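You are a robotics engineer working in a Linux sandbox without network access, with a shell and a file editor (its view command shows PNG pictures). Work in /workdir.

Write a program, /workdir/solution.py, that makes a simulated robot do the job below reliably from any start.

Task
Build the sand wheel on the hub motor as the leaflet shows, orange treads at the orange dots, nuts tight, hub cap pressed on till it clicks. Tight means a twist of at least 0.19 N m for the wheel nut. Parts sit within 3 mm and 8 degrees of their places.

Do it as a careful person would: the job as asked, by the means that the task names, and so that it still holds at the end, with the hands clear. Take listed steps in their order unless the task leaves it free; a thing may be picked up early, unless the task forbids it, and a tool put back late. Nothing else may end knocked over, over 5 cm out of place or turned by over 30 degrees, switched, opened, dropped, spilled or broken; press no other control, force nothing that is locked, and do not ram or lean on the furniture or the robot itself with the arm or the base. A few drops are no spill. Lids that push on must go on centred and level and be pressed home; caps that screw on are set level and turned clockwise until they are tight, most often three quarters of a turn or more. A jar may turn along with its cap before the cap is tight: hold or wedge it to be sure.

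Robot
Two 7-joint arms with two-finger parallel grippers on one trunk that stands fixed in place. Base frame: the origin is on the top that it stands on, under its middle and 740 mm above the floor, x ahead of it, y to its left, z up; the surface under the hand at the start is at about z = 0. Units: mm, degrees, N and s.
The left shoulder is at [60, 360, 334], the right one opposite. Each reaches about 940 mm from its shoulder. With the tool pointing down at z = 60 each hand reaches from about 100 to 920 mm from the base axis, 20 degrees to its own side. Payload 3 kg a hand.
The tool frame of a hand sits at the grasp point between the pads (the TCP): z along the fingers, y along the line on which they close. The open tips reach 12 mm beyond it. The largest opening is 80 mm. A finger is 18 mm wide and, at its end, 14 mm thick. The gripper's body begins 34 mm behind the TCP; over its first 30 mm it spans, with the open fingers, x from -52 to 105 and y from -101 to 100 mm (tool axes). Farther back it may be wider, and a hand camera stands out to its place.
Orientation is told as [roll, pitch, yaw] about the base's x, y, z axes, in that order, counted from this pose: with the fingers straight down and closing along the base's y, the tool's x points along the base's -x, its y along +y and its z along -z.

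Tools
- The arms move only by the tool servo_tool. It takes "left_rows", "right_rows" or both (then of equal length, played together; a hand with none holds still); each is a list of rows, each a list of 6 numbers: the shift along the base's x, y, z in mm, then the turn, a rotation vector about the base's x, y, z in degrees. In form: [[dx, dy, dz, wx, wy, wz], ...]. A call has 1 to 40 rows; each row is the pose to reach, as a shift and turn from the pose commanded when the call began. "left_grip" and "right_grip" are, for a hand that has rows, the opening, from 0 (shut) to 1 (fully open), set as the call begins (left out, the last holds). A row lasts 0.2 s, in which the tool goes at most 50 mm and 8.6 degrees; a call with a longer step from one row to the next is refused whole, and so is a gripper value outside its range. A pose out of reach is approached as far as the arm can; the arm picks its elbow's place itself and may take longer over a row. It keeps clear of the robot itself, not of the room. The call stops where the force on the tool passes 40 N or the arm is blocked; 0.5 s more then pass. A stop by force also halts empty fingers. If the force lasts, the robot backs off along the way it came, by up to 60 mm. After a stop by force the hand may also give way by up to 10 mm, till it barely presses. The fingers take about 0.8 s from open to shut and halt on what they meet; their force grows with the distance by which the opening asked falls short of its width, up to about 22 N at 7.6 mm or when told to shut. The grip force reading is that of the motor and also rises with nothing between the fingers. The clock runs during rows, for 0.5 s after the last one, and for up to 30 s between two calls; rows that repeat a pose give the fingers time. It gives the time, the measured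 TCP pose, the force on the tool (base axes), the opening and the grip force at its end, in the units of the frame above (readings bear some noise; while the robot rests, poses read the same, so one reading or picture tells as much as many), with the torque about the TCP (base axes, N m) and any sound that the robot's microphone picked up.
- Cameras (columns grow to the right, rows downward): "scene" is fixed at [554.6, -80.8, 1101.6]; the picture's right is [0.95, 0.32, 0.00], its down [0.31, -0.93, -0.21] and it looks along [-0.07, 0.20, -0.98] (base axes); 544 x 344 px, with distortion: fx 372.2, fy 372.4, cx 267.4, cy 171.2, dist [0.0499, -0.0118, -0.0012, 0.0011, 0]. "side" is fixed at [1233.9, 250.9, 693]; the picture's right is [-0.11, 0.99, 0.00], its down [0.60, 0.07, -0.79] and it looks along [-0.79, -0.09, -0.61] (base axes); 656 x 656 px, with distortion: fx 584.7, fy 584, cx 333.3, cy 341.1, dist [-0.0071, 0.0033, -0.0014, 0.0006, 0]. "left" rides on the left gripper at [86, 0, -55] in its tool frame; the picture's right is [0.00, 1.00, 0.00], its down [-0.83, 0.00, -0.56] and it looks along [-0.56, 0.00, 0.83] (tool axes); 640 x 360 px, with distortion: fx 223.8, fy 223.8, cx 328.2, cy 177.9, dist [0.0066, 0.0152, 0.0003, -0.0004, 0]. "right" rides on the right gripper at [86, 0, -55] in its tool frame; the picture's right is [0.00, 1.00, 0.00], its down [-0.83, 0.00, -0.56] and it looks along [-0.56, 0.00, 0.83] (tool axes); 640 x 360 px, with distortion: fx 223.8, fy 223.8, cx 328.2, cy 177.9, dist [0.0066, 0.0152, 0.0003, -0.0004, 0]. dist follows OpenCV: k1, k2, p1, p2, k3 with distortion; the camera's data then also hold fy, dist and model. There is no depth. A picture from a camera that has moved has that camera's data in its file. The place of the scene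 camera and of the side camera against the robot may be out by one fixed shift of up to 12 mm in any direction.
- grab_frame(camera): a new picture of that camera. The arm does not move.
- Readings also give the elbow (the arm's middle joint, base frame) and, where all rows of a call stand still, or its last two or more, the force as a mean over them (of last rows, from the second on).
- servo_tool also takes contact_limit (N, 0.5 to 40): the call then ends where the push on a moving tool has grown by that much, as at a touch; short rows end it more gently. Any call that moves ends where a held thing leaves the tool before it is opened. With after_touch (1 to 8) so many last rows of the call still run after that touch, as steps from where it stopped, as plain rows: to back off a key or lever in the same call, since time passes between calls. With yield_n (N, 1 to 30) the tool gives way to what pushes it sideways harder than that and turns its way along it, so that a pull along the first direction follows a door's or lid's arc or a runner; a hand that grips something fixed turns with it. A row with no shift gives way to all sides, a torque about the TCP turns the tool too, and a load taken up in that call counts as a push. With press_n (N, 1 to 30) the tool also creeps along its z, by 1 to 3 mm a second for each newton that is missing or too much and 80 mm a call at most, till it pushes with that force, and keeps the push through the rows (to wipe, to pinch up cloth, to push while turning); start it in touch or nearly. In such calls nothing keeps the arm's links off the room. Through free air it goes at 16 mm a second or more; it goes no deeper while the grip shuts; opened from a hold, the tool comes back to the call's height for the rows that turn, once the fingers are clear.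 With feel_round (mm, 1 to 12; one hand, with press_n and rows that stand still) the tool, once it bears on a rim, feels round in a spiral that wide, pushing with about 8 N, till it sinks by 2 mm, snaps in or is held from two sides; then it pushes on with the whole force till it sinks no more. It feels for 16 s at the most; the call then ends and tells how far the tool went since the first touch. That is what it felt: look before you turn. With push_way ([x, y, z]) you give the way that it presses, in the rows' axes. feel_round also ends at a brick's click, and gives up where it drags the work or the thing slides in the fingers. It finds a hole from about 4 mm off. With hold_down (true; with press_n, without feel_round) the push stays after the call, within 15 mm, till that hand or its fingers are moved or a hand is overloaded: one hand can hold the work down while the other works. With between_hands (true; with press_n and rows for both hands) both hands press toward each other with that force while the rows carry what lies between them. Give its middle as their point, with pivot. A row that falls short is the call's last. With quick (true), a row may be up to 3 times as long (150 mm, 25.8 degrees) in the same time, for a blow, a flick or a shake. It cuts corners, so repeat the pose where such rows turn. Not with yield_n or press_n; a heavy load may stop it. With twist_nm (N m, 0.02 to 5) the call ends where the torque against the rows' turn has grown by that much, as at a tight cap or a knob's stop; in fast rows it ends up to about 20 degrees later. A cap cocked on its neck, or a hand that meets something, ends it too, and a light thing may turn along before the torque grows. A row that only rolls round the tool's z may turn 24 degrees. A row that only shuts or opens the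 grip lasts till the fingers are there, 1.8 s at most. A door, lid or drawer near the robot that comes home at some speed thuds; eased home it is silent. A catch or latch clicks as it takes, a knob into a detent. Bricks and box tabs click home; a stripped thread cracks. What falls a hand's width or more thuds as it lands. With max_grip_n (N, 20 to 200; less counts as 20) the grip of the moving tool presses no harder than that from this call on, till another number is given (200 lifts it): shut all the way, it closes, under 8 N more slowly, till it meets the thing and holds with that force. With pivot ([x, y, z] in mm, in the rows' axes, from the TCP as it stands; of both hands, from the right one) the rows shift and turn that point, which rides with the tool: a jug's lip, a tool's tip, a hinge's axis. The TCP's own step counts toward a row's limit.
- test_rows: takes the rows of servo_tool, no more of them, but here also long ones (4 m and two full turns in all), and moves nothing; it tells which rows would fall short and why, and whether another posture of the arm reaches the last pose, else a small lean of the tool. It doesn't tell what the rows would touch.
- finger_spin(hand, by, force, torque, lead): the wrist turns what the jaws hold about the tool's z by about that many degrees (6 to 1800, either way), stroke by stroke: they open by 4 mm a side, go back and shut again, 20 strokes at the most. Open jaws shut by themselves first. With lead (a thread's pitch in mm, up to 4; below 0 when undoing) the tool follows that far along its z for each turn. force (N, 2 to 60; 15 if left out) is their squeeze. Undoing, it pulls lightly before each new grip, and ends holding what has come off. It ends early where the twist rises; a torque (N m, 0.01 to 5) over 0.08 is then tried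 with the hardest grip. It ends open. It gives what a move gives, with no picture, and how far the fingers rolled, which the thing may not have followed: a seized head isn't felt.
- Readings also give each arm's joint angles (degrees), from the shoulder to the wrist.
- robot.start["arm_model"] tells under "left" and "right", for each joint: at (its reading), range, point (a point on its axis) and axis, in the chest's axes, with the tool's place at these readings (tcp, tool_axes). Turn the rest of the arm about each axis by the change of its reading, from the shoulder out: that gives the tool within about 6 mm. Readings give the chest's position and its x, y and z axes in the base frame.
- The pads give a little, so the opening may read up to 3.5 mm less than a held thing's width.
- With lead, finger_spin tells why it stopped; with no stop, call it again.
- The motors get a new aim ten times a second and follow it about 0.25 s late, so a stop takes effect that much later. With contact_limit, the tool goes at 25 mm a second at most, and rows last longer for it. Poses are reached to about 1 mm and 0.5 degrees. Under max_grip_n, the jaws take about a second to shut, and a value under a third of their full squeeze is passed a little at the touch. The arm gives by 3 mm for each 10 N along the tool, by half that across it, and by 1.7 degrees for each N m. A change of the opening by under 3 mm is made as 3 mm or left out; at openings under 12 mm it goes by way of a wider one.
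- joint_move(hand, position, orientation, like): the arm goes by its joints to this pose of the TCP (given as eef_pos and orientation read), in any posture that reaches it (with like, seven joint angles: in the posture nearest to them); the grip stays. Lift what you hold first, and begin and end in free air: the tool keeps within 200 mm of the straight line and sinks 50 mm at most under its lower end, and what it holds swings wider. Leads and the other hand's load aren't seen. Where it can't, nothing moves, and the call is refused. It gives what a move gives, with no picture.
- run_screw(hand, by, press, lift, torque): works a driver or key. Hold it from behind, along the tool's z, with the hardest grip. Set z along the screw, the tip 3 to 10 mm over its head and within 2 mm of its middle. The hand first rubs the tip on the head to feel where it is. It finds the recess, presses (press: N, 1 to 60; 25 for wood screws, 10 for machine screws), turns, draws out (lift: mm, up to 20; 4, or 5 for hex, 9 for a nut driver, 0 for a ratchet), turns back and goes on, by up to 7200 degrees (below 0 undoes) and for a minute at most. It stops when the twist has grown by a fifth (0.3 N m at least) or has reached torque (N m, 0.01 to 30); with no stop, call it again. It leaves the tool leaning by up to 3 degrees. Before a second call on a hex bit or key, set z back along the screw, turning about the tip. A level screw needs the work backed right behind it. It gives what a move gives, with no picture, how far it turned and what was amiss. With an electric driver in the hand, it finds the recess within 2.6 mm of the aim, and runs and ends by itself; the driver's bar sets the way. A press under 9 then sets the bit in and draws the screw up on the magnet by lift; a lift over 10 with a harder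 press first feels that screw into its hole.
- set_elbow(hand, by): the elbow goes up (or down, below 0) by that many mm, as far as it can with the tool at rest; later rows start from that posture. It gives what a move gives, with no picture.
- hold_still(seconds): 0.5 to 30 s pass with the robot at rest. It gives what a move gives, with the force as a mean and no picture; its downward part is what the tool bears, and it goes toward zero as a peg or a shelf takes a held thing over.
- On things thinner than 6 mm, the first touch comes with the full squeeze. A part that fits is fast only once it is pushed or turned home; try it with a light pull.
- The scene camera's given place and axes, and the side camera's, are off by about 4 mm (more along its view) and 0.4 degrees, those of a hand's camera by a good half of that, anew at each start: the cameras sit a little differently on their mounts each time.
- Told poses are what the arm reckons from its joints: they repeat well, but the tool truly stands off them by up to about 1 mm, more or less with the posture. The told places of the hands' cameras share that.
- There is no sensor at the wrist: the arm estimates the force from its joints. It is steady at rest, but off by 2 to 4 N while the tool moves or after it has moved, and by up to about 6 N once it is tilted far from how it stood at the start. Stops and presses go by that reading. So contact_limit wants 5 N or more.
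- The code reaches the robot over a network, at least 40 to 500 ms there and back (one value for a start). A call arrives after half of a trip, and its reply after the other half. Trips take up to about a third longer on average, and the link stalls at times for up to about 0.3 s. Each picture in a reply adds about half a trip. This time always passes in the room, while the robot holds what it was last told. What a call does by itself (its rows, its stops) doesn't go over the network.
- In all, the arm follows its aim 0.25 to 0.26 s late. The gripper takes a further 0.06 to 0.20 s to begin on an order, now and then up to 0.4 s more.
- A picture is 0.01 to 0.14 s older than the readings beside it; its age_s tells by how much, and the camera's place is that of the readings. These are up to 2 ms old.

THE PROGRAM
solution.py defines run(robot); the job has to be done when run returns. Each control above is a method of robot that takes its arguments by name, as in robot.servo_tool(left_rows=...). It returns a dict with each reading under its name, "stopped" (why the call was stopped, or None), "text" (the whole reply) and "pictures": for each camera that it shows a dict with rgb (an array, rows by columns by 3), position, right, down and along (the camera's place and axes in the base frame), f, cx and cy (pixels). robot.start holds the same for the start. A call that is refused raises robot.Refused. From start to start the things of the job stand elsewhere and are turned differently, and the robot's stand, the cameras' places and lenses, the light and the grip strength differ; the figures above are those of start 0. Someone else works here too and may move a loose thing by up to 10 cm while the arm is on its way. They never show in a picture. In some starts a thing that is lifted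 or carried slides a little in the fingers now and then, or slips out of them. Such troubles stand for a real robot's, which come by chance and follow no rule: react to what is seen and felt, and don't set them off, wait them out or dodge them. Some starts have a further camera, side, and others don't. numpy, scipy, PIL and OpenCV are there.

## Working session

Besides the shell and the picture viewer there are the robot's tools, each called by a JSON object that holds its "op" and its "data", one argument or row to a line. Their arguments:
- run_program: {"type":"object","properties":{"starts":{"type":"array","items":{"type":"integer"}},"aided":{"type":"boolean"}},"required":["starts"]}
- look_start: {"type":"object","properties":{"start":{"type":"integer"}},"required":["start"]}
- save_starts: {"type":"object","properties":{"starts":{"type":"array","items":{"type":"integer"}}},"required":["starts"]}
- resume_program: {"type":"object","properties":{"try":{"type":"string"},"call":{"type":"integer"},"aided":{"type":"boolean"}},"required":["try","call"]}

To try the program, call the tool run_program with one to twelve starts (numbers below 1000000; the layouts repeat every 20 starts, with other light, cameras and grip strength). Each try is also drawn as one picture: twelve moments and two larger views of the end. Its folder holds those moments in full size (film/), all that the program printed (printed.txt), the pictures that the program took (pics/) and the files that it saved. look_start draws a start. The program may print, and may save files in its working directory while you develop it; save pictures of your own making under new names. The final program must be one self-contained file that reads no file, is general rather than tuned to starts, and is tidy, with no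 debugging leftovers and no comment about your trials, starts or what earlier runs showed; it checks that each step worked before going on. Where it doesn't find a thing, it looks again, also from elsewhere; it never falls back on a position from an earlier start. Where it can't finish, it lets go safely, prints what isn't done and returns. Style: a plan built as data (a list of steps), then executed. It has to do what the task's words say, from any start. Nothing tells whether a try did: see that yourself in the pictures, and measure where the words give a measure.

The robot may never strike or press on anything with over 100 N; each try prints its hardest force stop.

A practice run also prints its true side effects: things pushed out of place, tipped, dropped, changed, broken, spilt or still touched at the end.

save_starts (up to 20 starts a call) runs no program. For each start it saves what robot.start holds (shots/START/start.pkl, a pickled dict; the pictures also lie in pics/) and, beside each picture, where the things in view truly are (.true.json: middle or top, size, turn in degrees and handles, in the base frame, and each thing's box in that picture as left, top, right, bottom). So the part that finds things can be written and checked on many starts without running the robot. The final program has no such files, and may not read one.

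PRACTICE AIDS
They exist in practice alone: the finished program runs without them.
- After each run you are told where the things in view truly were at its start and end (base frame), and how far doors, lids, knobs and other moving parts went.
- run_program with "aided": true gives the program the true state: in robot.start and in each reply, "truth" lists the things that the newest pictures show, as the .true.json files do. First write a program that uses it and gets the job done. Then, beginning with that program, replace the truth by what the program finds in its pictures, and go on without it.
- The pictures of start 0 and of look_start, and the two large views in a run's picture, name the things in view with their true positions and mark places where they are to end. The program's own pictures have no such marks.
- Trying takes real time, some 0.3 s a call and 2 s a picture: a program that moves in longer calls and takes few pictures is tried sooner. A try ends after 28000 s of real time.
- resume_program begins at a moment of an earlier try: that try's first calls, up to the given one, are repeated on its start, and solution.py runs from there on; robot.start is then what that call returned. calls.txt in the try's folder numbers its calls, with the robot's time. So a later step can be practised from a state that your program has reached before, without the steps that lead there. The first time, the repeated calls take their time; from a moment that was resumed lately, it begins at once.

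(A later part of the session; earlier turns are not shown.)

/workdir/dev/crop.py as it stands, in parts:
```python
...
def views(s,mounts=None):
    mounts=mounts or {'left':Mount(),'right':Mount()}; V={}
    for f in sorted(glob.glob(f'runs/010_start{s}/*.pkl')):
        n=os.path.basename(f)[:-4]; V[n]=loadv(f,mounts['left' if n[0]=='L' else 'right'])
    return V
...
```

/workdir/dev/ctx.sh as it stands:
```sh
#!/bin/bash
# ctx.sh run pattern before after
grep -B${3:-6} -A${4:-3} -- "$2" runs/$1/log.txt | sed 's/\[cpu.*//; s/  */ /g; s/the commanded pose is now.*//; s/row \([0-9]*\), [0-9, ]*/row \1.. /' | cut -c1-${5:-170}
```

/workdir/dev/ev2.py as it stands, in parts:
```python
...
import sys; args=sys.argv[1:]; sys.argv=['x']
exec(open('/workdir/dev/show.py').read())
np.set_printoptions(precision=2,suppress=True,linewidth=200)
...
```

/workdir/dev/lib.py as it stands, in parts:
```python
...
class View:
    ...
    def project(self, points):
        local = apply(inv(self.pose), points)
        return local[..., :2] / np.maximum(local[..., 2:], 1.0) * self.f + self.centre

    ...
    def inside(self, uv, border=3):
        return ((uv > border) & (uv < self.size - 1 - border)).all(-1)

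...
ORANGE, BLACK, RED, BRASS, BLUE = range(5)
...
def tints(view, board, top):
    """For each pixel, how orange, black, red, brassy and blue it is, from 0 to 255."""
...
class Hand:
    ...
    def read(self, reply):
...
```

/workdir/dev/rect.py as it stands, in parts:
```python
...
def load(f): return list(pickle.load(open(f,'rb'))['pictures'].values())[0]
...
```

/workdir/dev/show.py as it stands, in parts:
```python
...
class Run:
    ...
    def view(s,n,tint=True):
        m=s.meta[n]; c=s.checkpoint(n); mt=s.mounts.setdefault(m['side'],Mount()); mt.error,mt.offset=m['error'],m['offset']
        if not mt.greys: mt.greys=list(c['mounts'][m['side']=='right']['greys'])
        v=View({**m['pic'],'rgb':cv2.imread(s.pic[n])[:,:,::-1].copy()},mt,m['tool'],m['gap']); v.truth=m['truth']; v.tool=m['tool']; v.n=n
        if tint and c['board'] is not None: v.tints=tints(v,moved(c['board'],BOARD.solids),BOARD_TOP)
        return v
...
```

```bash
cd /workdir; f() { sed -n "$2p" runs/028_start$1/log.txt | sed 's/\[cpu.*//; s/  */ /g; s/the commanded pose is now.*//; s/row \([0-9]*\), [0-9, ]*/row \1.. /' | cut -c1-${3:-150}; }; f 63 218,262 | grep -v "row 1: the arm would meet the other"; grep -n "stock\|SEARCH\|SURVEY" runs/028_start63/log.txt | cut -c1-150;  python3 - <<'E'
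import pickle,numpy as np
np.set_printoptions(precision=2,suppress=True)
for r,n in(('63',494),('71',666)):
    d=pickle.load(open(f'runs/028_start{r}/dbg.pkl','rb')); print(d['meta'][n]['tool'])
E
python3 dev/show.py 028_start64 2 1.3 610:full 639:full 648:full 642:full; sed -n 1,94p src/d_find.py
```

```text
 509 875 see rH wheel nut 0.54 n1 d[-0.4 -0.1 0.3 -0.1 -0.1 -0.1] terr [-0. -0.1 0. ] tilt 0/0
 515 884 see r wheel nut 0.59 n1 d[ 0.5 0.2 -0.2 -0.3 0.9 -0.1] terr [ 0.6 0.1 -0.1] tilt 1/0
 518 888 see r wheel nut 0.62 n1 d[ 0.2 -0.1 0.8 0.8 0.3 -0.1] terr [ 0.8 -0.1 0.7] tilt 1/0
 518 888 grip r wheel nut at [272. 246. 13.] w25 lean 0 gap+14 cost 0.5 spot [ 0. 0. 14.] along [ 0. 0. -1.]
 521 894 got 24.4 off [-0.5 -0.4 -0. ] F[-0.2, -0.2, 1.7] j[ 50 46 22 103 -26 36 -54]
 524 897 see rH wheel nut 0.55 n1 d[-0.6 0.5 -0.9 0.3 -0.1 -0.1] terr [ 0.5 -0.2 -0.2] tilt 0/0
 527 901 see rH wheel nut 0.58 n1 d[ 0.6 -0.3 0.1 -0.3 -0.5 -0.1] terr [0.2 0.3 0.4] tilt 1/0
 527 901 anchor [-0.4 -0.6 0.4 -0. 0. 0.1]
 530 904 see rH wheel nut 0.55 n1 d[ 0.1 -0.2 0.3 0.3 0.2 -0.1] terr [ 0.3 -0.4 0.4] tilt 0/1
 530 904 anchor [-0.2 -0.6 0.5 -0.1 0. 0.1]
 533 908 let go at [-0.5 0.1 7.8 -0. 0.2 -0.3] F [0.0, -1.0, 2.8]
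 536 912 see r wheel nut 0.56 n1 d[-0.6 0.2 0.6 -0.3 -0.1 -0.1] terr [-0.4 0.1 -0.6] tilt 1/0
 536 912 screw nut 1 down 
 539 916 see r wheel nut 0.44 n1 d[-0.3 -0.7 1.4 1.1 0.5 -0.1] terr [-0.7 -0.6 0.8] tilt 1/0
 543 973 finger_spin 780.0 None
 547 977 see r wheel nut 0.44 n1 d[ 0.1 -0. -2.4 0.5 0.3 -0.1] terr [-0.7 -0.6 0.5] tilt 1/0
 551 1034 finger_spin 780.0 None
 555 1038 see r wheel nut 0.38 n1 d[ 0.1 -0.1 -2. -0.4 0.3 -0. ] terr [-0.5 -0.7 0.4] tilt 1/0
 559 1091 STOP finger_spin the twist at the wrist rose to the torque asked for
 559 1091 finger_spin 591.0 the twist at the wrist rose to the torque asked for
 563 1095 see r wheel nut 0.42 n1 d[-0. 0.4 -1.6 -0. 0.5 -0.1] terr [-0.5 -0.4 0.9] tilt 2/0
 567 1135 STOP finger_spin the twist at the wrist rose to the torque asked for
 567 1135 finger_spin 184.0 the twist at the wrist rose to the torque asked for
 568 1136 set nut 2 on its stud 
 568 1136 SURVEY
 609 1175 stock 13 views [571, 574, 577, 580, 583, 586, 589, 594, 597, 600, 603, 606, 609] 9s missing {}
 609 1175 hub cap [138. 249. 11.] terr [-0.1 1.8 -0.9] tilt 179/180
 609 1175 wheel nut [276. 128. 23.] terr [-0.4 0.7 -0.5] tilt 0/0
 609 1175 wheel nut [349. 151. 22.] terr [ 0.2 0. -0.6] tilt 0/0
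 614 1196 see r wheel nut 0.43 n1 d[-0.3 -1.8 1.9 0.9 1.5 -0. ] terr [-0.7 -1.1 1.4] tilt 2/0
 614 1196 grip r wheel nut at [275. 126. 24.] w25 lean 0 gap+14 cost 1.8 spot [ 0. 0. 14.] along [ 0. 0. -1.]
 617 1202 got 24.4 off [-0.1 -0.1 -0.5] F[0.3, 0.2, 2.3] j[ 62 29 4 129 -5 22 -19]
 620 1205 see rH wheel nut 0.56 n1 d[-0.1 1. -1.2 -0. -0.3 -0.1] terr [-0.2 -0.3 0.5] tilt 0/0
 623 1210 see rH wheel nut 0.58 n1 d[ 0.3 0.4 -0.5 -0.2 0.1 -0.1] terr [-0.1 -0.1 0.1] tilt 1/0
 623 1210 anchor [ 0.4 -0.4 0.5 0.1 0.2 0.1]
 626 1213 see rH wheel nut 0.55 n1 d[ 0.1 0.2 -0. 0.3 0.2 -0.1] terr [0.1 0.3 0.6] tilt 0/0
 626 1213 anchor [ 0.4 -0.3 0.6 0.1 0.2 0.1]
 629 1218 let go at [-0. -0.3 7.1 0.1 -0. 0.2] F [-0.8, -0.7, 2.0]
 632 1221 see r wheel nut 0.57 n1 d[ 0.2 -0.4 1.1 0.5 0.1 -0.1] terr [0.4 0.1 0.4] tilt 0/0
 632 1221 screw nut 2 down 
 635 1225 see r wheel nut 0.37 n1 d[-0.9 -1. 0.6 0.6 0.1 -0.1] terr [-0.6 -0.9 1. ] tilt 1/0
 639 1281 finger_spin 780.0 None
5:  75   102    stock 13 views [37, 40, 43, 46, 49, 52, 55, 60, 63, 66, 69, 72, 75] 68s missing {}
189: 446   739    SEARCH
190: 461   762    stock 5 views [449, 452, 455, 458, 461] 30s missing {'wheel nut': 1}
198: 470   806    SEARCH
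199: 485   828    stock 5 views [473, 476, 479, 482, 485] 41s missing {'wheel nut': 2}
245: 568  1136    SURVEY
246: 609  1175    stock 13 views [571, 574, 577, 580, 583, 586, 589, 594, 597, 600, 603, 606, 609] 9s missing {}
[[  0.91  -0.41   0.   217.74]
 [ -0.41  -0.91  -0.   251.78]
 [  0.     0.    -1.    76.11]
 [  0.     0.     0.     1.  ]]
[[  0.75  -0.61   0.23 123.8 ]
 [ -0.63  -0.78  -0.01 164.55]
 [  0.19  -0.14  -0.97  75.51]
 [  0.     0.     0.     1.  ]]


# ---------------------------------------------------------------- finding things

ORANGE, BLACK, RED, BRASS, BLUE = range(5)
CELL = 3.0
TINTED = (0.72, 0.55)   # in what share of the views a cell has to be tinted: first strictly, then allowing for glare
SURE, PLAIN = 0.3, 0.42     # the scores from which a fitted part is believed, and is beyond doubt


def ramp(value, none, full):
    return np.clip((value - none) / (full - none), 0, 1)


def board_grey(view, board, top):
    """The colour that the grey board has in the light and shade at each pixel."""
    small = cv2.resize(view.rgb.astype(np.float32), None, fx=0.25, fy=0.25, interpolation=cv2.INTER_AREA)
    u, v = np.meshgrid(np.arange(1.5, view.size[0], 4), np.arange(1.5, view.size[1], 4))
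    rays = np.stack([u - view.centre[0], v - view.centre[1], 0 * u + view.f], -1) @ view.pose[:3, :3].T
    places = view.eye + rays * (top - view.eye[2]) / np.minimum(rays[..., 2:], -1e-6)
    neutral = (np.ptp(small, axis=2) < 0.3 * small.max(2)) & (view.clear[::4, ::4] > 0)
    on_board = neutral & (outside(board, places) < 1)
    grey = usual = np.median(view.mount.greys or [np.full(3, 125.0)], axis=0)
    if on_board.sum() > 100:
        grey = np.percentile(small[on_board], 60, axis=0)
        view.mount.greys.append(grey)
        grey = grey * np.clip(grey.mean(), 0.65 * usual.mean(), 1.3 * usual.mean()) / grey.mean()
    lit, light = small.mean(2) / grey.mean(), np.ones_like(u)
    for _ in range(3):
        plain = on_board & (lit > 0.68 * light) & (lit < 1.4)
        light = (ndimage.gaussian_filter(lit * plain, 4) + 0.02) / (ndimage.gaussian_filter(1.0 * plain, 4) + 0.02)
    return (cv2.resize(np.minimum(light, 1.1), tuple(view.size))[..., None] * grey).astype(np.float32)


def tints(view, board, top):
    """For each pixel, how orange, black, red, brassy and blue it is, from 0 to 255."""
    r, g, b = np.moveaxis(view.rgb / board_grey(view, board, top) + 0.02, 2, 0)
    warm, yellow, bright = np.log(r / g), np.log(g / b), np.maximum(r, np.maximum(g, b))
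    orange = ramp(warm, 0.27, 0.4) * ramp(yellow / np.maximum(warm, 0.1), 0.55, 0.8)
    red = ramp(warm, 0.45, 0.7) * ramp(yellow / np.maximum(warm, 0.1), 0.7, 0.5)
    black = ramp(bright, 0.75, 0.55) * ramp(np.abs(r - g), 0.12, 0.07) * ramp(np.abs(g - b), 0.2, 0.12)
    brass = ramp(yellow, 0.35, 0.55) * ramp(warm, 0.45, 0.3) * ramp(warm, -0.2, -0.08)
    blue = ramp(warm + yellow, -0.15, -0.35)
    return (255 * np.dstack([orange, black, red, brass, blue])).astype(np.uint8)


def find_discs(view, radius, height, most=4):
    """The likeliest middles of level discs of this size."""
    xs, ys = np.arange(0, 1000, 2.0), np.arange(-300, 400, 2.0)
    uv = view.project(np.stack([*np.meshgrid(xs, ys), np.full((len(ys), len(xs)), height)], -1))
    flat = sample(view.rgb, uv)
    dx, dy = cv2.Sobel(flat, cv2.CV_32F, 1, 0), cv2.Sobel(flat, cv2.CV_32F, 0, 1)
    norm = ((dx * dx + dy * dy).sum(2) + 3000) / np.maximum(view.inside(uv), 1e-6)
    span = np.arange(-radius // 2 - 5, radius // 2 + 6) * 2.0
    x, y = np.meshgrid(span, span)
    ring, twice = np.exp(-0.5 * ((np.hypot(x, y) - radius) / 2.5) ** 2), 2 * np.arctan2(y, x)
    votes = (cv2.filter2D((dx * dx - dy * dy).sum(2) / norm, -1, ring * np.cos(twice))
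             + cv2.filter2D(2 * (dx * dy).sum(2) / norm, -1, ring * np.sin(twice)))
    rows, columns = np.nonzero(votes == ndimage.maximum_filter(votes, 15))
    best = np.argsort(-votes[rows, columns])[:most]
    return np.c_[xs[columns[best]], ys[rows[best]], np.full(len(best), height)]


def find_level(shape, radius, height, view, headings=range(0, 120, 10)):
    """Poses and scores, best first, of a rim or of the motor standing level."""
    found = []
    for middle in find_discs(view, radius, height):
        guesses = [fit(shape, shift(*middle) @ turn(z=a), [view], (4, 2, 1), level(4, 5)) for a in headings]
        found.append(fit(shape, max(guesses, key=lambda guess: guess[1])[0], [view], give=level(4, 5, 4)))
    return sorted(found, key=lambda guess: -guess[1])


def level(slide, swing, rise=1.5, lean=0.7):
    """How a thing that rests on a level face may stray."""
    return np.diag(np.array([slide, slide, rise, lean, lean, swing], float) ** 2)


class Hull:
    """The cells of a box of space that show in each tint from wherever they are seen."""

    def __init__(self, views, low, high, taken):
        self.low = np.array(low, float)
        form = np.ceil((np.array(high) - self.low) / CELL).astype(int)
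        self.cells = np.moveaxis(np.indices(form, np.float32), 0, -1) * np.float32(CELL) + np.float32(low)
        self.shares = np.zeros((*form, 4), np.float16)
        for first in range(0, form[0], 20):
            self.shares[first:first + 20] = self.vote(views, self.cells[first:first + 20])
        self.fill(min(TINTED))
        self.drop(taken)
        self.shares[~self.filled] = 0

    @staticmethod
    def vote(views, cells):
        """Each cell's share of each tint, over the views that show it; near ones count more."""
```

View /workdir/view/a.png

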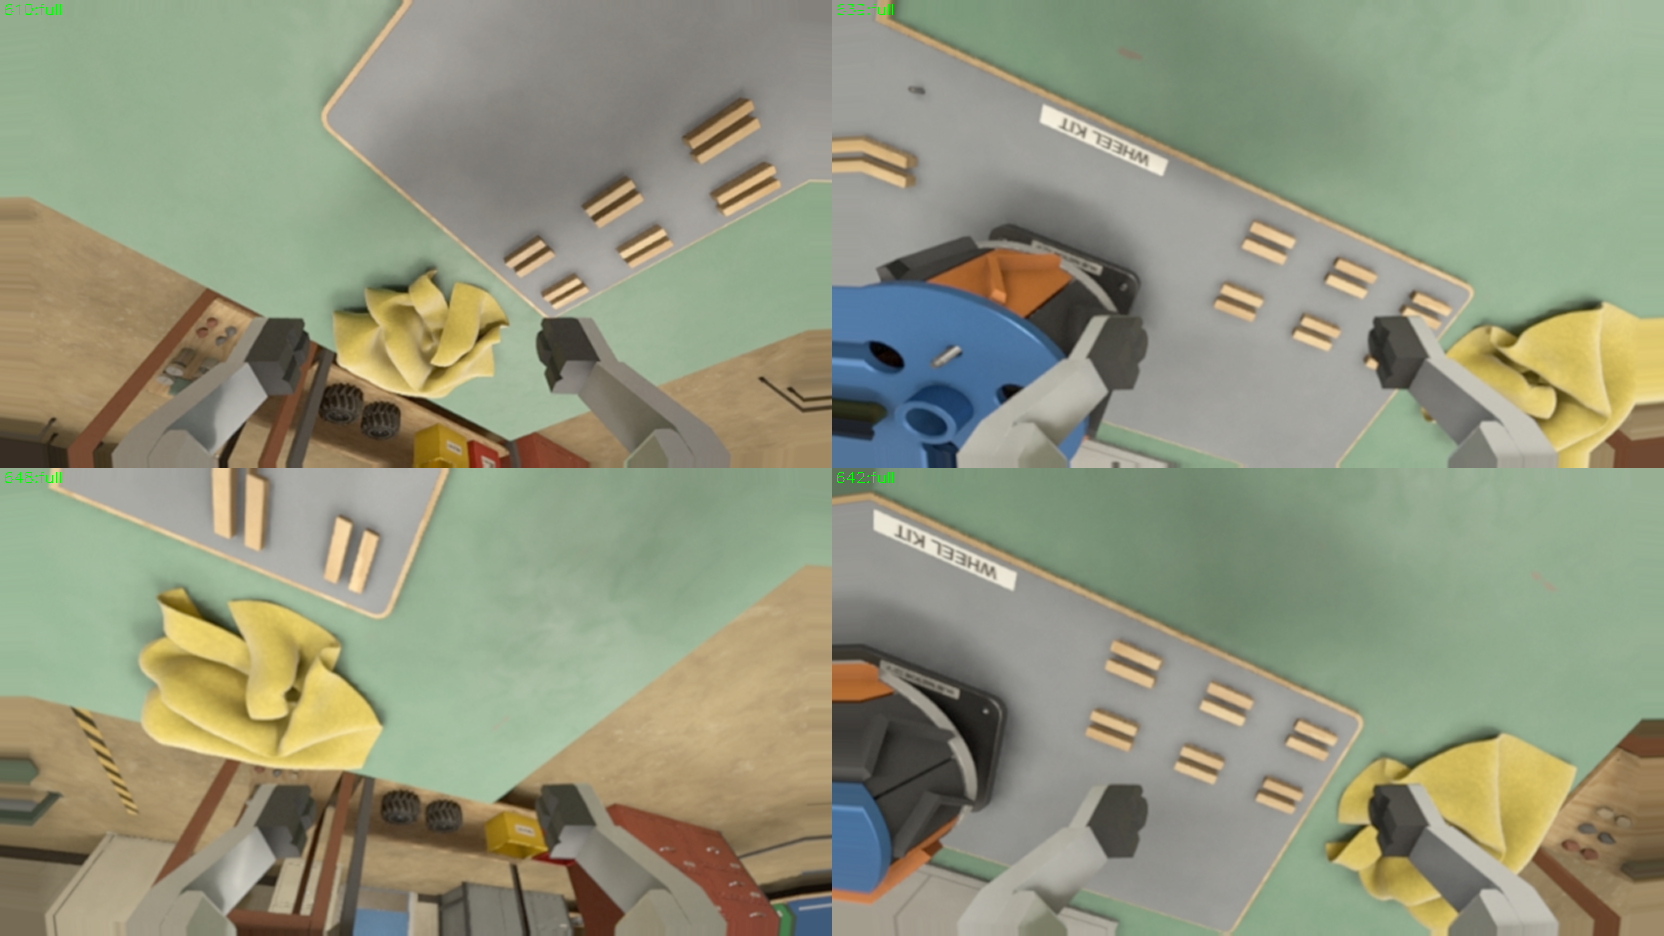

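```bash
cd /workdir; f() { sed -n "$2p" runs/028_start$1/log.txt | sed 's/\[cpu.*//; s/  */ /g; s/the commanded pose is now.*//; s/row \([0-9]*\), [0-9, ]*/row \1.. /' | cut -c1-${3:-150}; }; f 64 212,250 | grep -v " test "; cat > dev/trk.py <<'E'
import pickle,sys,numpy as np
d=pickle.load(open(f'/workdir/runs/{sys.argv[1]}/dbg.pkl','rb')); name=sys.argv[2]; a,b=int(sys.argv[3]),int(sys.argv[4]); last=None
for n,m in sorted(d['meta'].items()):
    if a<=n<=b:
        T=sorted((tuple(int(x) for x in t['centre']),t['tilt']) for t in m['truth'] or [] if t['name']==name and t['centre'][2]<110)
        if T and T!=last: print(n,m['side'][0],T); last=T
E
python3 dev/trk.py 028_start64 'wheel nut' 478 660; echo; python3 dev/trk.py 028_start71 'wheel nut' 524 660; echo; python3 dev/trk.py 028_start63 'wheel nut' 430 610; echo;  python3 dev/trk.py 028_start79 'wheel nut' 0 730 | tail -3; f 79 280,296 | grep -v " test "
```

```text
 511 1116 SEARCH
 544 1144 elbow r 223 592.0 [ 56 24 17 135 -40 13 -133]
 545 1144 see r wheel nut 0.52 n1 d[-0.2 -1. -2.3 2.9 -1.5 0.6] terr [ 0. -1.7 -1.9] tilt 90/90
 545 1144 grip r wheel nut at [176. 159. 22.] w15 lean 15 gap+14 cost 7.2 spot [ -0.5 -2.9 -13.2] along [ 0.2 1. -0.3]
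 548 1151 got 14.2 off [ 0.1 -0.3 -0.1] F[-2.3, 1.5, 1.4] j[ 70 33 1 130 -53 3 -119]
 551 1154 see rH wheel nut 0.49 n1 d[-0.4 0.3 0.1 -0.5 0.4 -3.4] terr [-1.2 -0.9 -1.5] tilt 90/90
 551 1154 HAND_OVER
 555 1161 see rH wheel nut 0.48 n1 d[ 0. 0.7 1.2 -0.3 1.2 -0.7] terr [0.3 0.8 0.7] tilt 31/30
 559 1166 see l wheel nut 0.54 n1 d[-0.7 -1.1 -0.6 0.6 -1.4 0.7] terr [-0.4 -0.3 0.1] tilt 30/30
 559 1166 grip l wheel nut at [640. 119. 215.] w25 lean 44 gap+14 cost 0.0 spot [-0.1 0.8 13.9] along [ 0. -0.3 -1. ]
 562 1172 got 24.6 off [ 0.4 0.6 -0.3] F[-3.2, 0.1, -1.4] j[-47 40 66 118 13 35 -70]
 568 1182 see lH wheel nut 0.47 n1 d[ 0.9 2.5 0.2 -4.8 -1.5 1.2] terr [-0.6 3.2 0.3] tilt 35/34
 572 1186 see lH wheel nut 0.49 n1 d[-0.8 0.1 -0.3 -1.1 -0.4 -0.1] terr [2. 0.6 0. ] tilt 1/1
 572 1186 anchor [-0.2 -0.4 0.1 0.1 0.1 0. ]
 575 1190 see lH wheel nut 0.50 n1 d[-0.1 -0.2 0.2 0.2 0.6 -0.1] terr [1.4 0.2 0.8] tilt 1/1
481 r [((186, 179, 23), 0), ((230, 239, 12), 180)]
490 r [((176, 161, 24), 90), ((230, 239, 12), 180)]
523 r [((176, 161, 24), 90), ((210, 234, 12), 64)]
551 r [((176, 160, 73), 90), ((210, 234, 12), 64)]
555 r [((210, 234, 12), 64)]

527 r [((228, 238, 12), 180)]
533 r [((228, 238, 62), 180)]
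541 r [((183, 341, 12), 180)]

432 l [((218, 252, 12), 0), ((277, 128, 23), 0), ((302, 181, 23), 0)]
443 r [((218, 252, 12), 0), ((277, 128, 23), 0), ((302, 181, 73), 0)]
449 r [((218, 252, 12), 0), ((277, 128, 23), 0), ((349, 151, 23), 0)]
473 r [((218, 252, 12), 0), ((276, 127, 23), 0), ((349, 151, 23), 0)]
494 r [((218, 252, 62), 0), ((276, 127, 23), 0), ((349, 151, 23), 0)]
509 r [((271, 246, 41), 0), ((276, 127, 23), 0), ((349, 151, 23), 0)]
515 r [((271, 246, 12), 0), ((276, 127, 23), 0), ((349, 151, 23), 0)]
524 r [((271, 247, 62), 0), ((276, 127, 23), 0), ((349, 151, 23), 0)]
527 r [((276, 127, 23), 0), ((349, 151, 23), 0)]

602 r [((183, 230, 13), 90), ((255, 152, 23), 0)]
671 r [((183, 230, 13), 90), ((255, 152, 73), 0)]
674 r [((183, 230, 13), 90)]
 677 1220 anchor [-0.6 -0. 0.4 0.2 -0. 0.1]
 680 1224 let go at [ 0.2 0.2 7. -0.2 0. 0.3] F [0.6, 0.3, 0.4]
 683 1228 see r wheel nut 0.53 n1 d[-0.6 -0.3 0.7 -0.3 0.2 -0.1] terr [-0.4 -0.2 0.2] tilt 1/0
 683 1228 screw nut 2 down 
 686 1232 see r wheel nut 0.35 n1 d[-0.1 -0.7 0.5 0.2 0.9 -0.1] terr [-0.6 -0.9 0.7] tilt 1/0
 690 1288 finger_spin 780.0 None
 694 1292 see r wheel nut 0.35 n1 d[ 0.3 -0.1 -1.7 0.4 -0.3 -0.1] terr [-0.3 -1.1 0.9] tilt 0/0
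 698 1347 finger_spin 780.0 None
 702 1351 see r wheel nut 0.36 n1 d[ 0.1 -0.2 -2.2 0.1 -0.2 -0.1] terr [-0.2 -1.2 0.7] tilt 0/0
 706 1405 STOP finger_spin it turns too hard, or the strokes slip, at about 0.29 N m
 706 1405 finger_spin 616.0 it turns too hard, or the strokes slip, at about 0.29 N m
 707 1406 set nut 3 on its stud 
```

```bash
cd /workdir; cat > dev/nf.py <<'E'
# nf.py RUN x y z views... : crops round a place, raw and tints
__name__='x'
exec(open('/workdir/dev/show.py').read())
R=Run(sys.argv[1]); P=np.array(sys.argv[2:5],float); ims=[];ims2=[]
for n in map(int,sys.argv[5:]):
    v=R.view(n); u=v.project(P)
    if not v.inside(u,5): continue
    c=lambda im:cv2.resize(cv2.getRectSubPix(np.ascontiguousarray(im),(56,56),tuple(map(float,u))),None,fx=4,fy=4,interpolation=cv2.INTER_CUBIC)
    a=c(v.rgb[:,:,::-1].astype(np.uint8)); cv2.putText(a,f'{n} {np.linalg.norm(v.eye-P):.0f}',(3,14),0,0.5,(0,255,0),1)
    ims.append(a); ims2.append(c(np.dstack([v.tints[...,BLACK],v.tints[...,BRASS],255-255*(v.clear>0).astype(np.uint8)])))
cv2.imwrite(os.environ.get('OUT','/workdir/view/a.png'),np.vstack([np.hstack(ims[:7]),np.hstack(ims2[:7])]))
E
OUT=/tmp/1.png python3 dev/nf.py 028_start63 349 151 23 449 452 455 458 461; OUT=/tmp/2.png python3 dev/nf.py 028_start63 277 128 23 473 476 479 482 485;  OUT=/tmp/3.png python3 dev/nf.py 028_start64 210 234 12 610 613 616 619 622 625 628 633 636 639 642 645 648; python3 - <<'E'
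import cv2,numpy as np
I=[cv2.imread(f'/tmp/{i}.png') for i in (1,2,3)]; W=max(i.shape[1] for i in I)
cv2.imwrite('/workdir/view/a.png',np.vstack([cv2.copyMakeBorder(i,0,0,0,W-i.shape[1],0) for i in I]))
E
```

```text
(no output)
```

View /workdir/view/a.png

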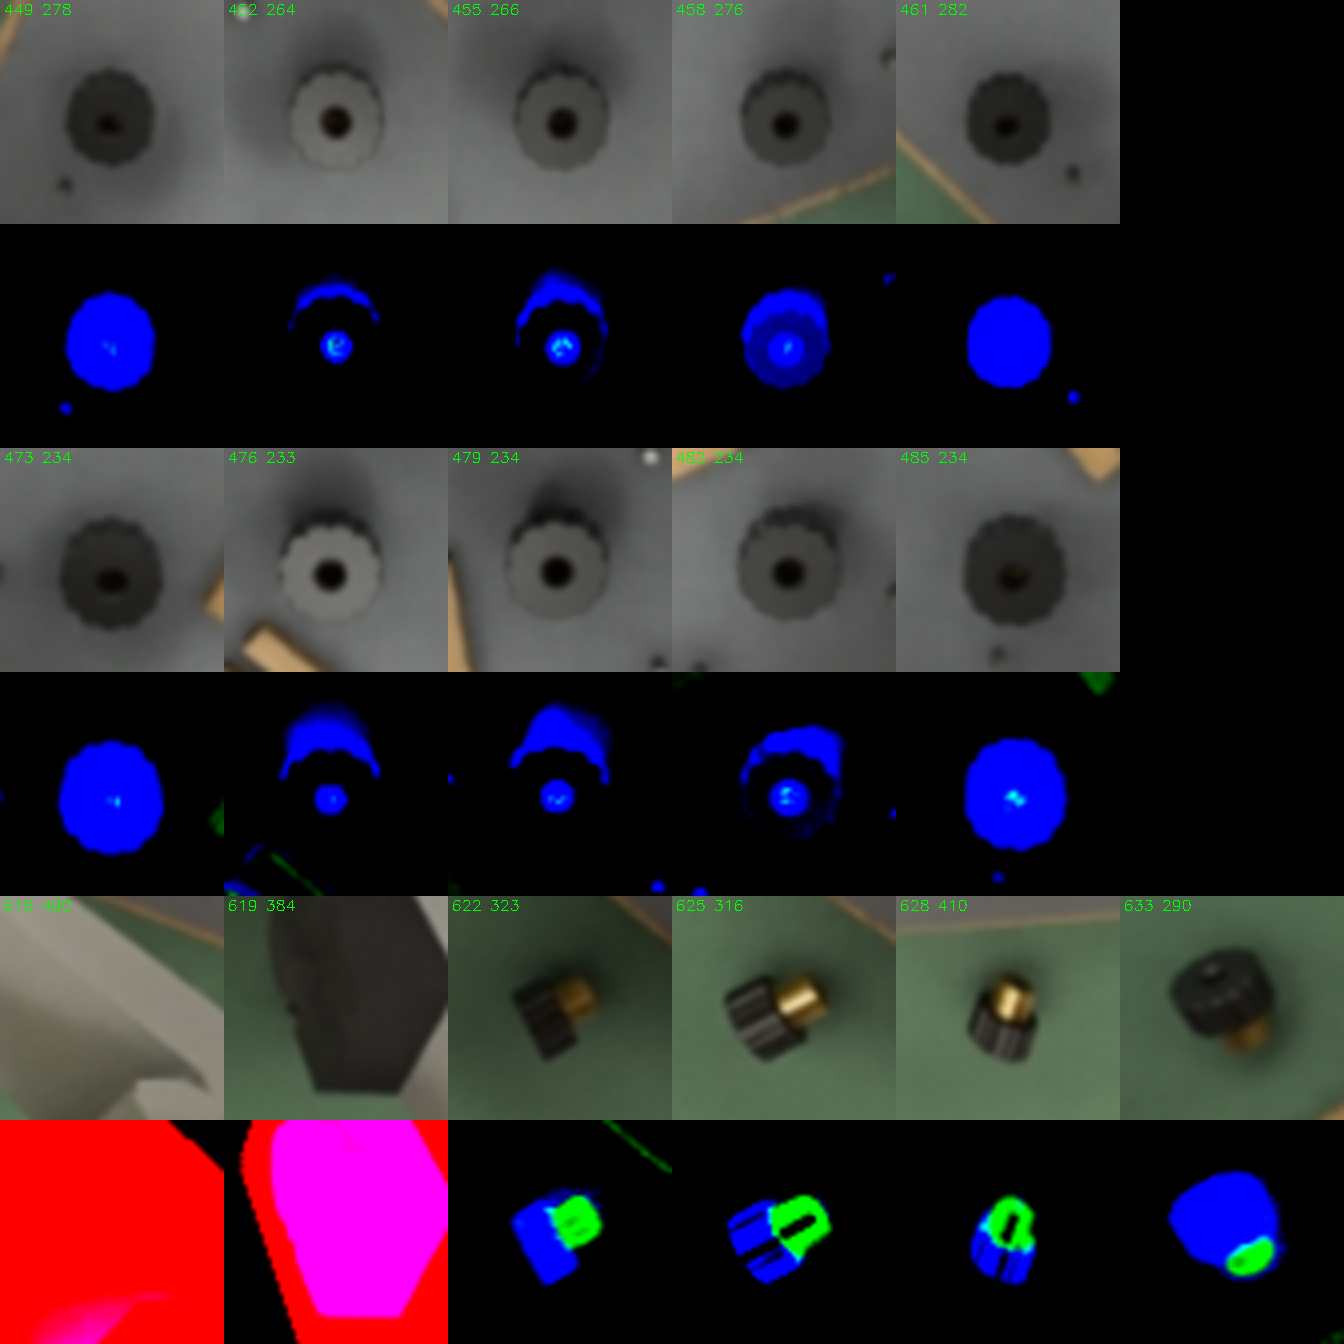

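```bash
cd /workdir; python3 - <<'E'
import pickle,glob
for f in sorted(glob.glob('runs/028_start*/dbg.pkl'))+sorted(glob.glob('runs/023_start*/dbg.pkl')):
    d=pickle.load(open(f,'rb')); last=None; out=[]
    for n,m in sorted(d['meta'].items()):
        for t in m['truth'] or []:
            if 'leaflet' in t['name']:
                v=(t['centre'][:2],t['yaw'])
                if last is None or abs(v[0][0]-last[0][0])+abs(v[0][1]-last[0][1])>3: out.append((prev if last else 0,n,v)); last=v
                prev=n
    print(f[5:16],out)
import cv2,numpy as np
I=[cv2.resize(cv2.imread(glob.glob(f'shots/{i}/pics/*scene.png')[0]),None,fx=0.7,fy=0.7,interpolation=cv2.INTER_AREA) for i in range(20)]
I=[cv2.resize(i,(380,240)) for i in I]
cv2.imwrite('view/a.png',np.vstack([np.hstack(I[k:k+4]) for k in range(0,20,4)]))
E
```

```text
028_start63 []
028_start64 []
028_start66 []
028_start67 []
028_start71 []
028_start73 []
028_start74 []
028_start75 []
028_start76 []
028_start77 []
028_start78 []
028_start79 []
023_start40 []
023_start43 []
023_start45 []
023_start48 []
023_start49 []
023_start54 []
023_start56 [(0, 243, ([503.0, -233.0], 180.0)), (256, 288, ([504.0, -227.0], -180.0))]
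023_start59 []
```

View /workdir/view/a.png

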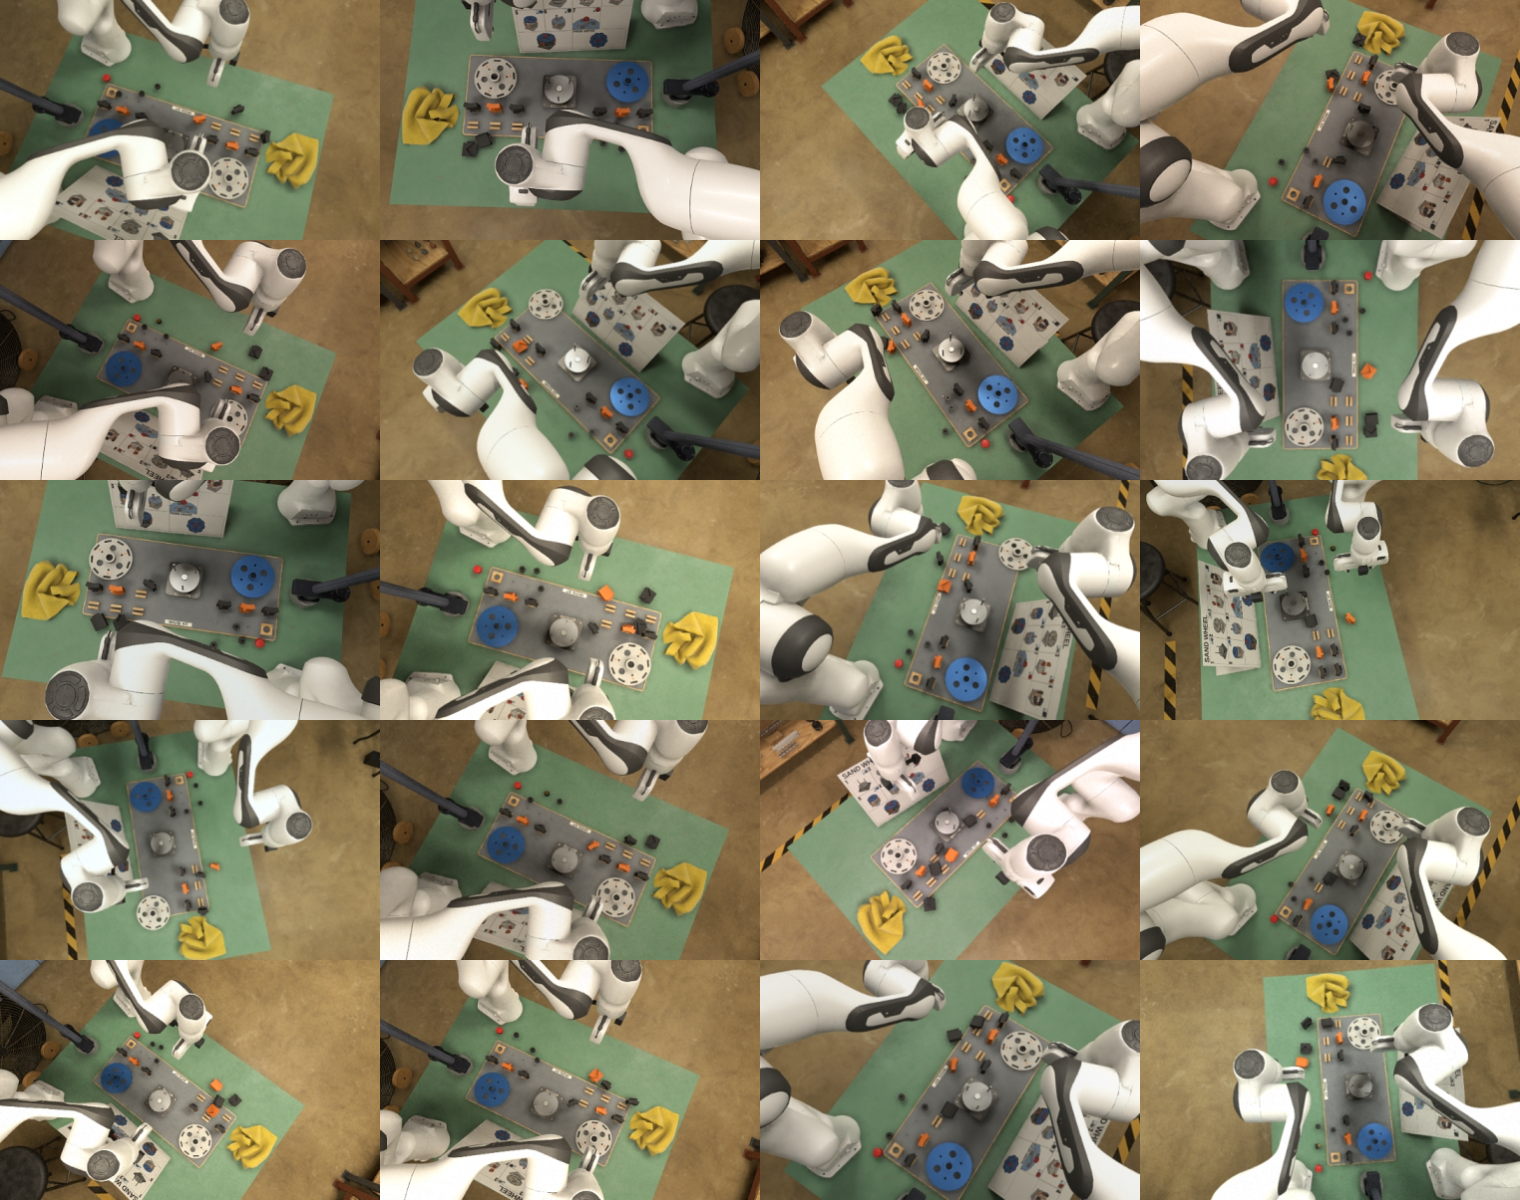

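View /workdir/runs/028_start75/film.png

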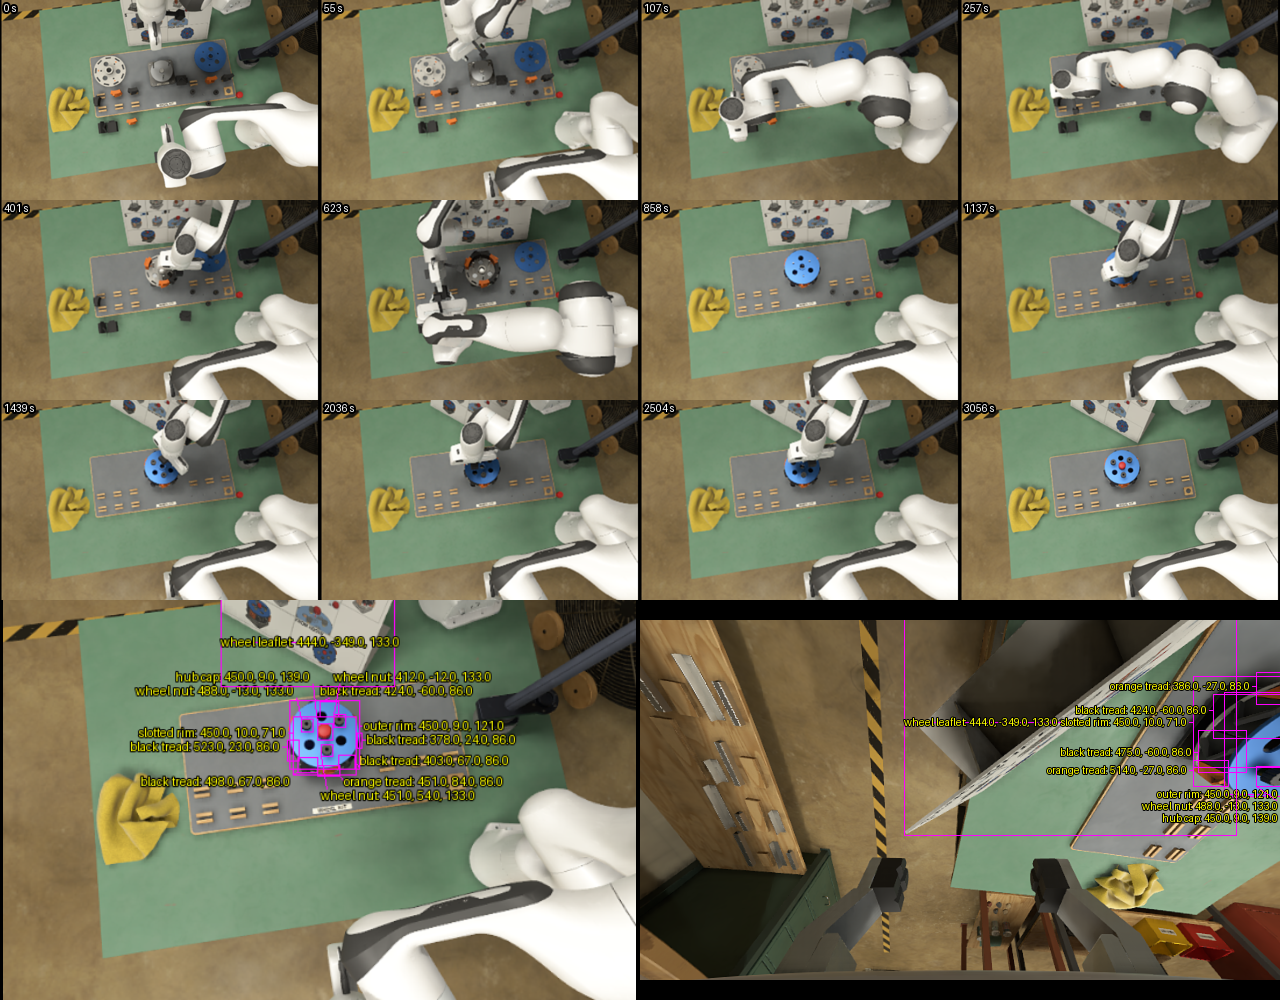

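```bash
cd /workdir; awk '$2>=830 && $2<=960' runs/028_start75/log.txt | sed 's/\[cpu.*//; s/  */ /g' | cut -c1-170; awk '$2>=850 && $2<=905' runs/028_start75/calls.txt | tr '\n' ';'; python3 - <<'E'
import pickle,numpy as np
d=pickle.load(open('/workdir/runs/028_start75/dbg.pkl','rb'))
print([(n,m['side'][0],m['tool'][:3,3].round().tolist()) for n,m in sorted(d['meta'].items()) if 480<n<540])
E
```

```text
 485 832 see lH outer rim 0.49 n1 d[-0.3 0.4 -0.3 -0.1 -0.2 -0.4] terr [ 0.9 0.2 -0.1] tilt 0/0
 485 832 anchor [0. 0. 0. 0. 0. 0.]
 487 837 let go at [ 0.2 -0.5 -0.2 -0.2 0.1 0.3] F [-1.4, 0.5, 3.9]
 490 841 see l outer rim 0.56 n1 d[ 0.1 -0. -0.4 -0.3 -0.5 0.3] terr [ 0.2 0.6 -0.5] tilt 1/0
 490 841 set nut 1 on its stud 
 494 858 joint_move None None
 497 863 see r wheel nut 0.55 n1 d[-0.6 -1.1 1.1 0.6 1.8 -0. ] terr [-0.1 -0.3 0.9] tilt 2/0
 497 863 grip r wheel nut at [310. 132. 24.] w25 lean 0 gap+14 cost 1.7 spot [ 0. 0. 14.] along [ 0. 0. -1.]
 500 870 got 24.3 off [ 0.1 -0.2 -0.1] F[0.1, -1.5, -0.1] j[ 66 31 -3 125 3 24 -40]
 503 873 see rH wheel nut 0.59 n1 d[-0.2 0.8 -1. 0.5 -0.2 -0.1] terr [-0.4 0.2 -0.5] tilt 1/0
 506 876 see rH wheel nut 0.54 n1 d[ 0.4 0. -0.5 0.2 -0.5 -0.1] terr [-0.1 0.8 -0.5] tilt 1/1
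 506 876 anchor [-0.3 -0.2 0.3 0.1 0.1 0. ]
 509 879 see rH wheel nut 0.50 n1 d[-0.1 -0.5 0.6 0.2 0.1 -0.1] terr [0.4 0.1 0.3] tilt 0/1
 509 879 anchor [-0.1 -0.2 0.3 0.2 0.1 -0. ]
 512 885 let go at [ 0.3 -0. 6.6 0.2 0.1 -0.1] F [-0.4, -0.5, 0.4]
 515 888 see r wheel nut 0.37 n1 d[-0.4 -0.9 2. -1.5 2.1 -0.1] terr [-0.2 -0.3 1.7] tilt 2/0
 515 888 screw nut 1 down 
 518 891 see r wheel nut 0.37 n1 d[ 0.6 -0.1 -0.5 3. -1.4 -0.1] terr [ 0.4 -0.4 1.2] tilt 1/0
 522 949 finger_spin 780.0 None
 526 954 see r wheel nut 0.36 n1 d[-0.1 -0.3 -2.4 -1.6 0.8 -0. ] terr [ 0.3 -0.8 0.9] tilt 1/0
492 850.8 s servo_tool;493 853.2 s servo_tool;494 857.6 s joint_move;495 857.9 s test_rows;496 862.6 s servo_tool;497 862.9 s grab_frame;498 864.4 s servo_tool;499 867.4 s servo_tool;500 869.5 s servo_tool;501 871.3 s servo_tool;502 872.6 s servo_tool;503 872.9 s grab_frame;504 873.4 s test_rows;505 875.8 s servo_tool;506 876.1 s grab_frame;507 877.5 s servo_tool;508 879.4 s servo_tool;509 879.7 s grab_frame;510 881.3 s servo_tool;511 883.4 s servo_tool;512 884.8 s servo_tool;513 886.8 s servo_tool;514 888.4 s servo_tool;515 888.6 s grab_frame;516 889.3 s test_rows;517 891.1 s servo_tool;518 891.5 s grab_frame;519 892.3 s test_rows;520 893.2 s servo_tool;521 895.4 s servo_tool;[(482, 'l', [451.0, 12.0, 186.0]), (485, 'l', [451.0, 9.0, 166.0]), (490, 'l', [451.0, 10.0, 186.0]), (497, 'r', [310.0, 133.0, 91.0]), (503, 'r', [310.0, 131.0, 87.0]), (506, 'r', [487.0, -12.0, 187.0]), (509, 'r', [487.0, -12.0, 166.0]), (515, 'r', [489.0, -11.0, 209.0]), (518, 'r', [489.0, -11.0, 182.0]), (526, 'r', [488.0, -11.0, 182.0]), (534, 'r', [489.0, -11.0, 182.0])]
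```

```bash
cd /workdir; grep -h "over its seat" runs/028_start*/log.txt runs/023_start*/log.txt | sed 's/\[cpu.*//; s/^ *[0-9]* *[0-9]* //' | sort | uniq -c | sort -rn | head -20; grep -c "over its seat" runs/028_start*/log.txt | tr '\n' ' '; bash dev/ctx.sh 028_start76 "over its seat" 5 5 150 | head -50; grep -h "let go at" runs/028_start*/log.txt | wc -l
```

```text
     16 the black tread stopped 10 mm over its seat 
      6 the black tread stopped 9 mm over its seat 
      4 the black tread stopped 8 mm over its seat 
      3 the black tread stopped 11 mm over its seat 
      2 the wheel nut stopped 15 mm over its seat 
      2 the wheel nut stopped 12 mm over its seat 
      2 the wheel nut stopped 11 mm over its seat 
      1 the wheel nut stopped 9 mm over its seat 
      1 the wheel nut stopped 10 mm over its seat 
      1 the slotted rim stopped 72 mm over its seat 
      1 the slotted rim stopped 71 mm over its seat 
      1 the black tread stopped 7 mm over its seat 
      1 the black tread stopped 6 mm over its seat 
runs/028_start63/log.txt:2 runs/028_start64/log.txt:0 runs/028_start66/log.txt:0 runs/028_start67/log.txt:4 runs/028_start71/log.txt:3 runs/028_start73/log.txt:1 runs/028_start74/log.txt:0 runs/028_start75/log.txt:3 runs/028_start76/log.txt:4 runs/028_start77/log.txt:1 runs/028_start78/log.txt:1 runs/028_start79/log.txt:5  88 138 see rH slotted rim 0.58 n1 d[ 0.5 -0.7 -0.1 0.6 -0.2 0. ] terr [-0.4 -0.5 -0.5] tilt 1/0
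 91 141 see rH slotted rim 0.55 n1 d[-0.1 -0.1 -0. -0.1 -0. -0.1] terr [ 0.2 0.1 -0.4] tilt 0/1
 91 141 anchor [0. 0. 0. 0. 0. 0.]
 94 144 see rH slotted rim 0.55 n1 d[ 0.2 0. 0.1 -0. 0. -0. ] terr [ 0.4 0.4 -0.5] tilt 0/1
 94 144 anchor [0. 0. 0. 0. 0. 0.]
 97 148 the slotted rim stopped 72 mm over its seat 
 100 151 see rH slotted rim 0.54 n1 d[ 0.1 0.1 0.2 0.3 -0.2 0.2] terr [ 0.2 0.3 -0.7] tilt 0/0
 100 151 anchor [0. 0. 0. 0. 0. 0.]
 103 158 let go at [-0. 0.2 7.8 0.4 -0.4 0.2] F [-1.4, -3.0, -1.0]
 106 161 see r slotted rim 0.66 n1 d[-0. 0.3 -0.7 0.4 -0.3 0.1] terr [ 0.1 0.8 -0.7] tilt 0/0
 106 161 put an orange tread in slot 1 
--
 201 299 see rH black tread 0.52 n1 d[ 0.5 0.7 -0.4 -1.4 -0.7 -1.6] terr [-1.4 0.1 1.2] tilt 2/2
 204 302 see rH black tread 0.52 n1 d[ 0.1 -0.9 -0.3 -0.4 0.2 -0.2] terr [-1.6 -0.8 0.7] tilt 0/0
 204 302 anchor [ 0.2 0. -0.3 -0. 0. 0.2]
 207 306 see rH black tread 0.51 n1 d[-0.2 -0. 0.2 -0.6 0.8 -0.2] terr [-1.1 -1. 1. ] tilt 0/1
 207 306 anchor [ 0.2 -0.1 -0.5 -0.1 -0. 0.2]
 210 310 the black tread stopped 10 mm over its seat 
 213 312 see rH black tread 0.51 n1 d[-0.4 -0.4 0.2 0.5 -0.5 -0.2] terr [-1.8 -1.5 1.1] tilt 1/2
 213 312 anchor [ 0. -0.1 -0.5 -0. -0. -0.1]
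 216 317 let go at [-0.5 -0.6 2.5 -0.2 0.1 -0.1] F [-1.6, -1.2, 1.7]
 219 320 see r black tread 0.58 n1 d[ 0.4 -0.1 2.5 -0.9 1.2 0.5] terr [-0.6 -0.3 1.3] tilt 1/0
 219 320 put a black tread in slot 3 
--
 228 335 see rH black tread 0.51 n1 d[ 0.5 0.3 -1.2 -1.6 -0.2 -1.6] terr [-1.5 0. 0.9] tilt 2/2
 231 338 see rH black tread 0.52 n1 d[ 0.4 -1.4 0.3 0.2 0. -0.2] terr [-0.7 -2. 0.8] tilt 1/1
 231 338 anchor [ 0.4 0.6 -0.3 0. 0.1 -0.3]
 234 342 see rH black tread 0.52 n1 d[-0.1 -0.4 0.1 -0.3 0. 0.1] terr [ 0. -2.2 0.6] tilt 0/0
 234 342 anchor [ 0.4 0.5 -0.1 0. 0. -0.3]
 237 346 the black tread stopped 10 mm over its seat 
 240 348 see rH black tread 0.51 n1 d[-0.1 0.4 0.2 -0. 0.2 0.1] terr [-0.6 -2.6 0.8] tilt 1/1
 240 348 anchor [ 0.4 0.6 -0.1 0. 0. -0.3]
 243 353 STOP servo_tool stopped in row 2 (right hand): it sank and bears again, or is held from two sides; 
 244 354 let go at [-0.1 -1.2 2.5 -0.3 -0.3 -0.5] F [-2.7, -1.0, 2.2]
 247 357 see r black tread 0.49 n1 d[-0.6 0.4 2.5 4.3 2.7 1. ] terr [-1.8 -0.1 1.4] tilt 5/0
--
 259 379 elbow r 57 631.0 [ 159 -13 -124 135 -19 39 -111]
 260 379 see rH black tread 0.46 n1 d[ 1.8 -0. 0.1 -0.6 -1.5 -0.5] terr [ 1.7 -0.6 0.7] tilt 2/1
 260 379 anchor [-0.3 0.4 -0.4 -0.1 0.1 -0.2]
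 263 383 see rH black tread 0.44 n1 d[ 0.5 -0.5 0.4 0. 0.8 -0.1] terr [ 2.5 -1.4 0.7] tilt 1/2
 263 383 anchor [-0.5 0.2 -0.3 -0.1 0.1 -0.2]
 266 387 the black tread stopped 10 mm over its seat 
 269 389 see rH black tread 0.45 n1 d[ 0. -0.1 -0.2 -0.1 -0. -0. ] terr [ 2.6 -1.3 0.7] tilt 1/1
 269 389 anchor [-0.4 0.3 -0.4 -0.1 0.1 -0.2]
 272 395 STOP servo_tool stopped in row 2 (right hand): it sank and bears again, or is held from two sides; 
 273 396 let go at [ 1.2 -1.3 3.1 -0.3 -0.8 -0. ] F [-2.7, -0.2, 2.1]
 276 400 see r black tread 0.48 n1 d[ 0.8 -0.1 4.9 0. 1.1 -0.3] terr [ 1.7 -0.2 3.2] tilt 1/0
167
```

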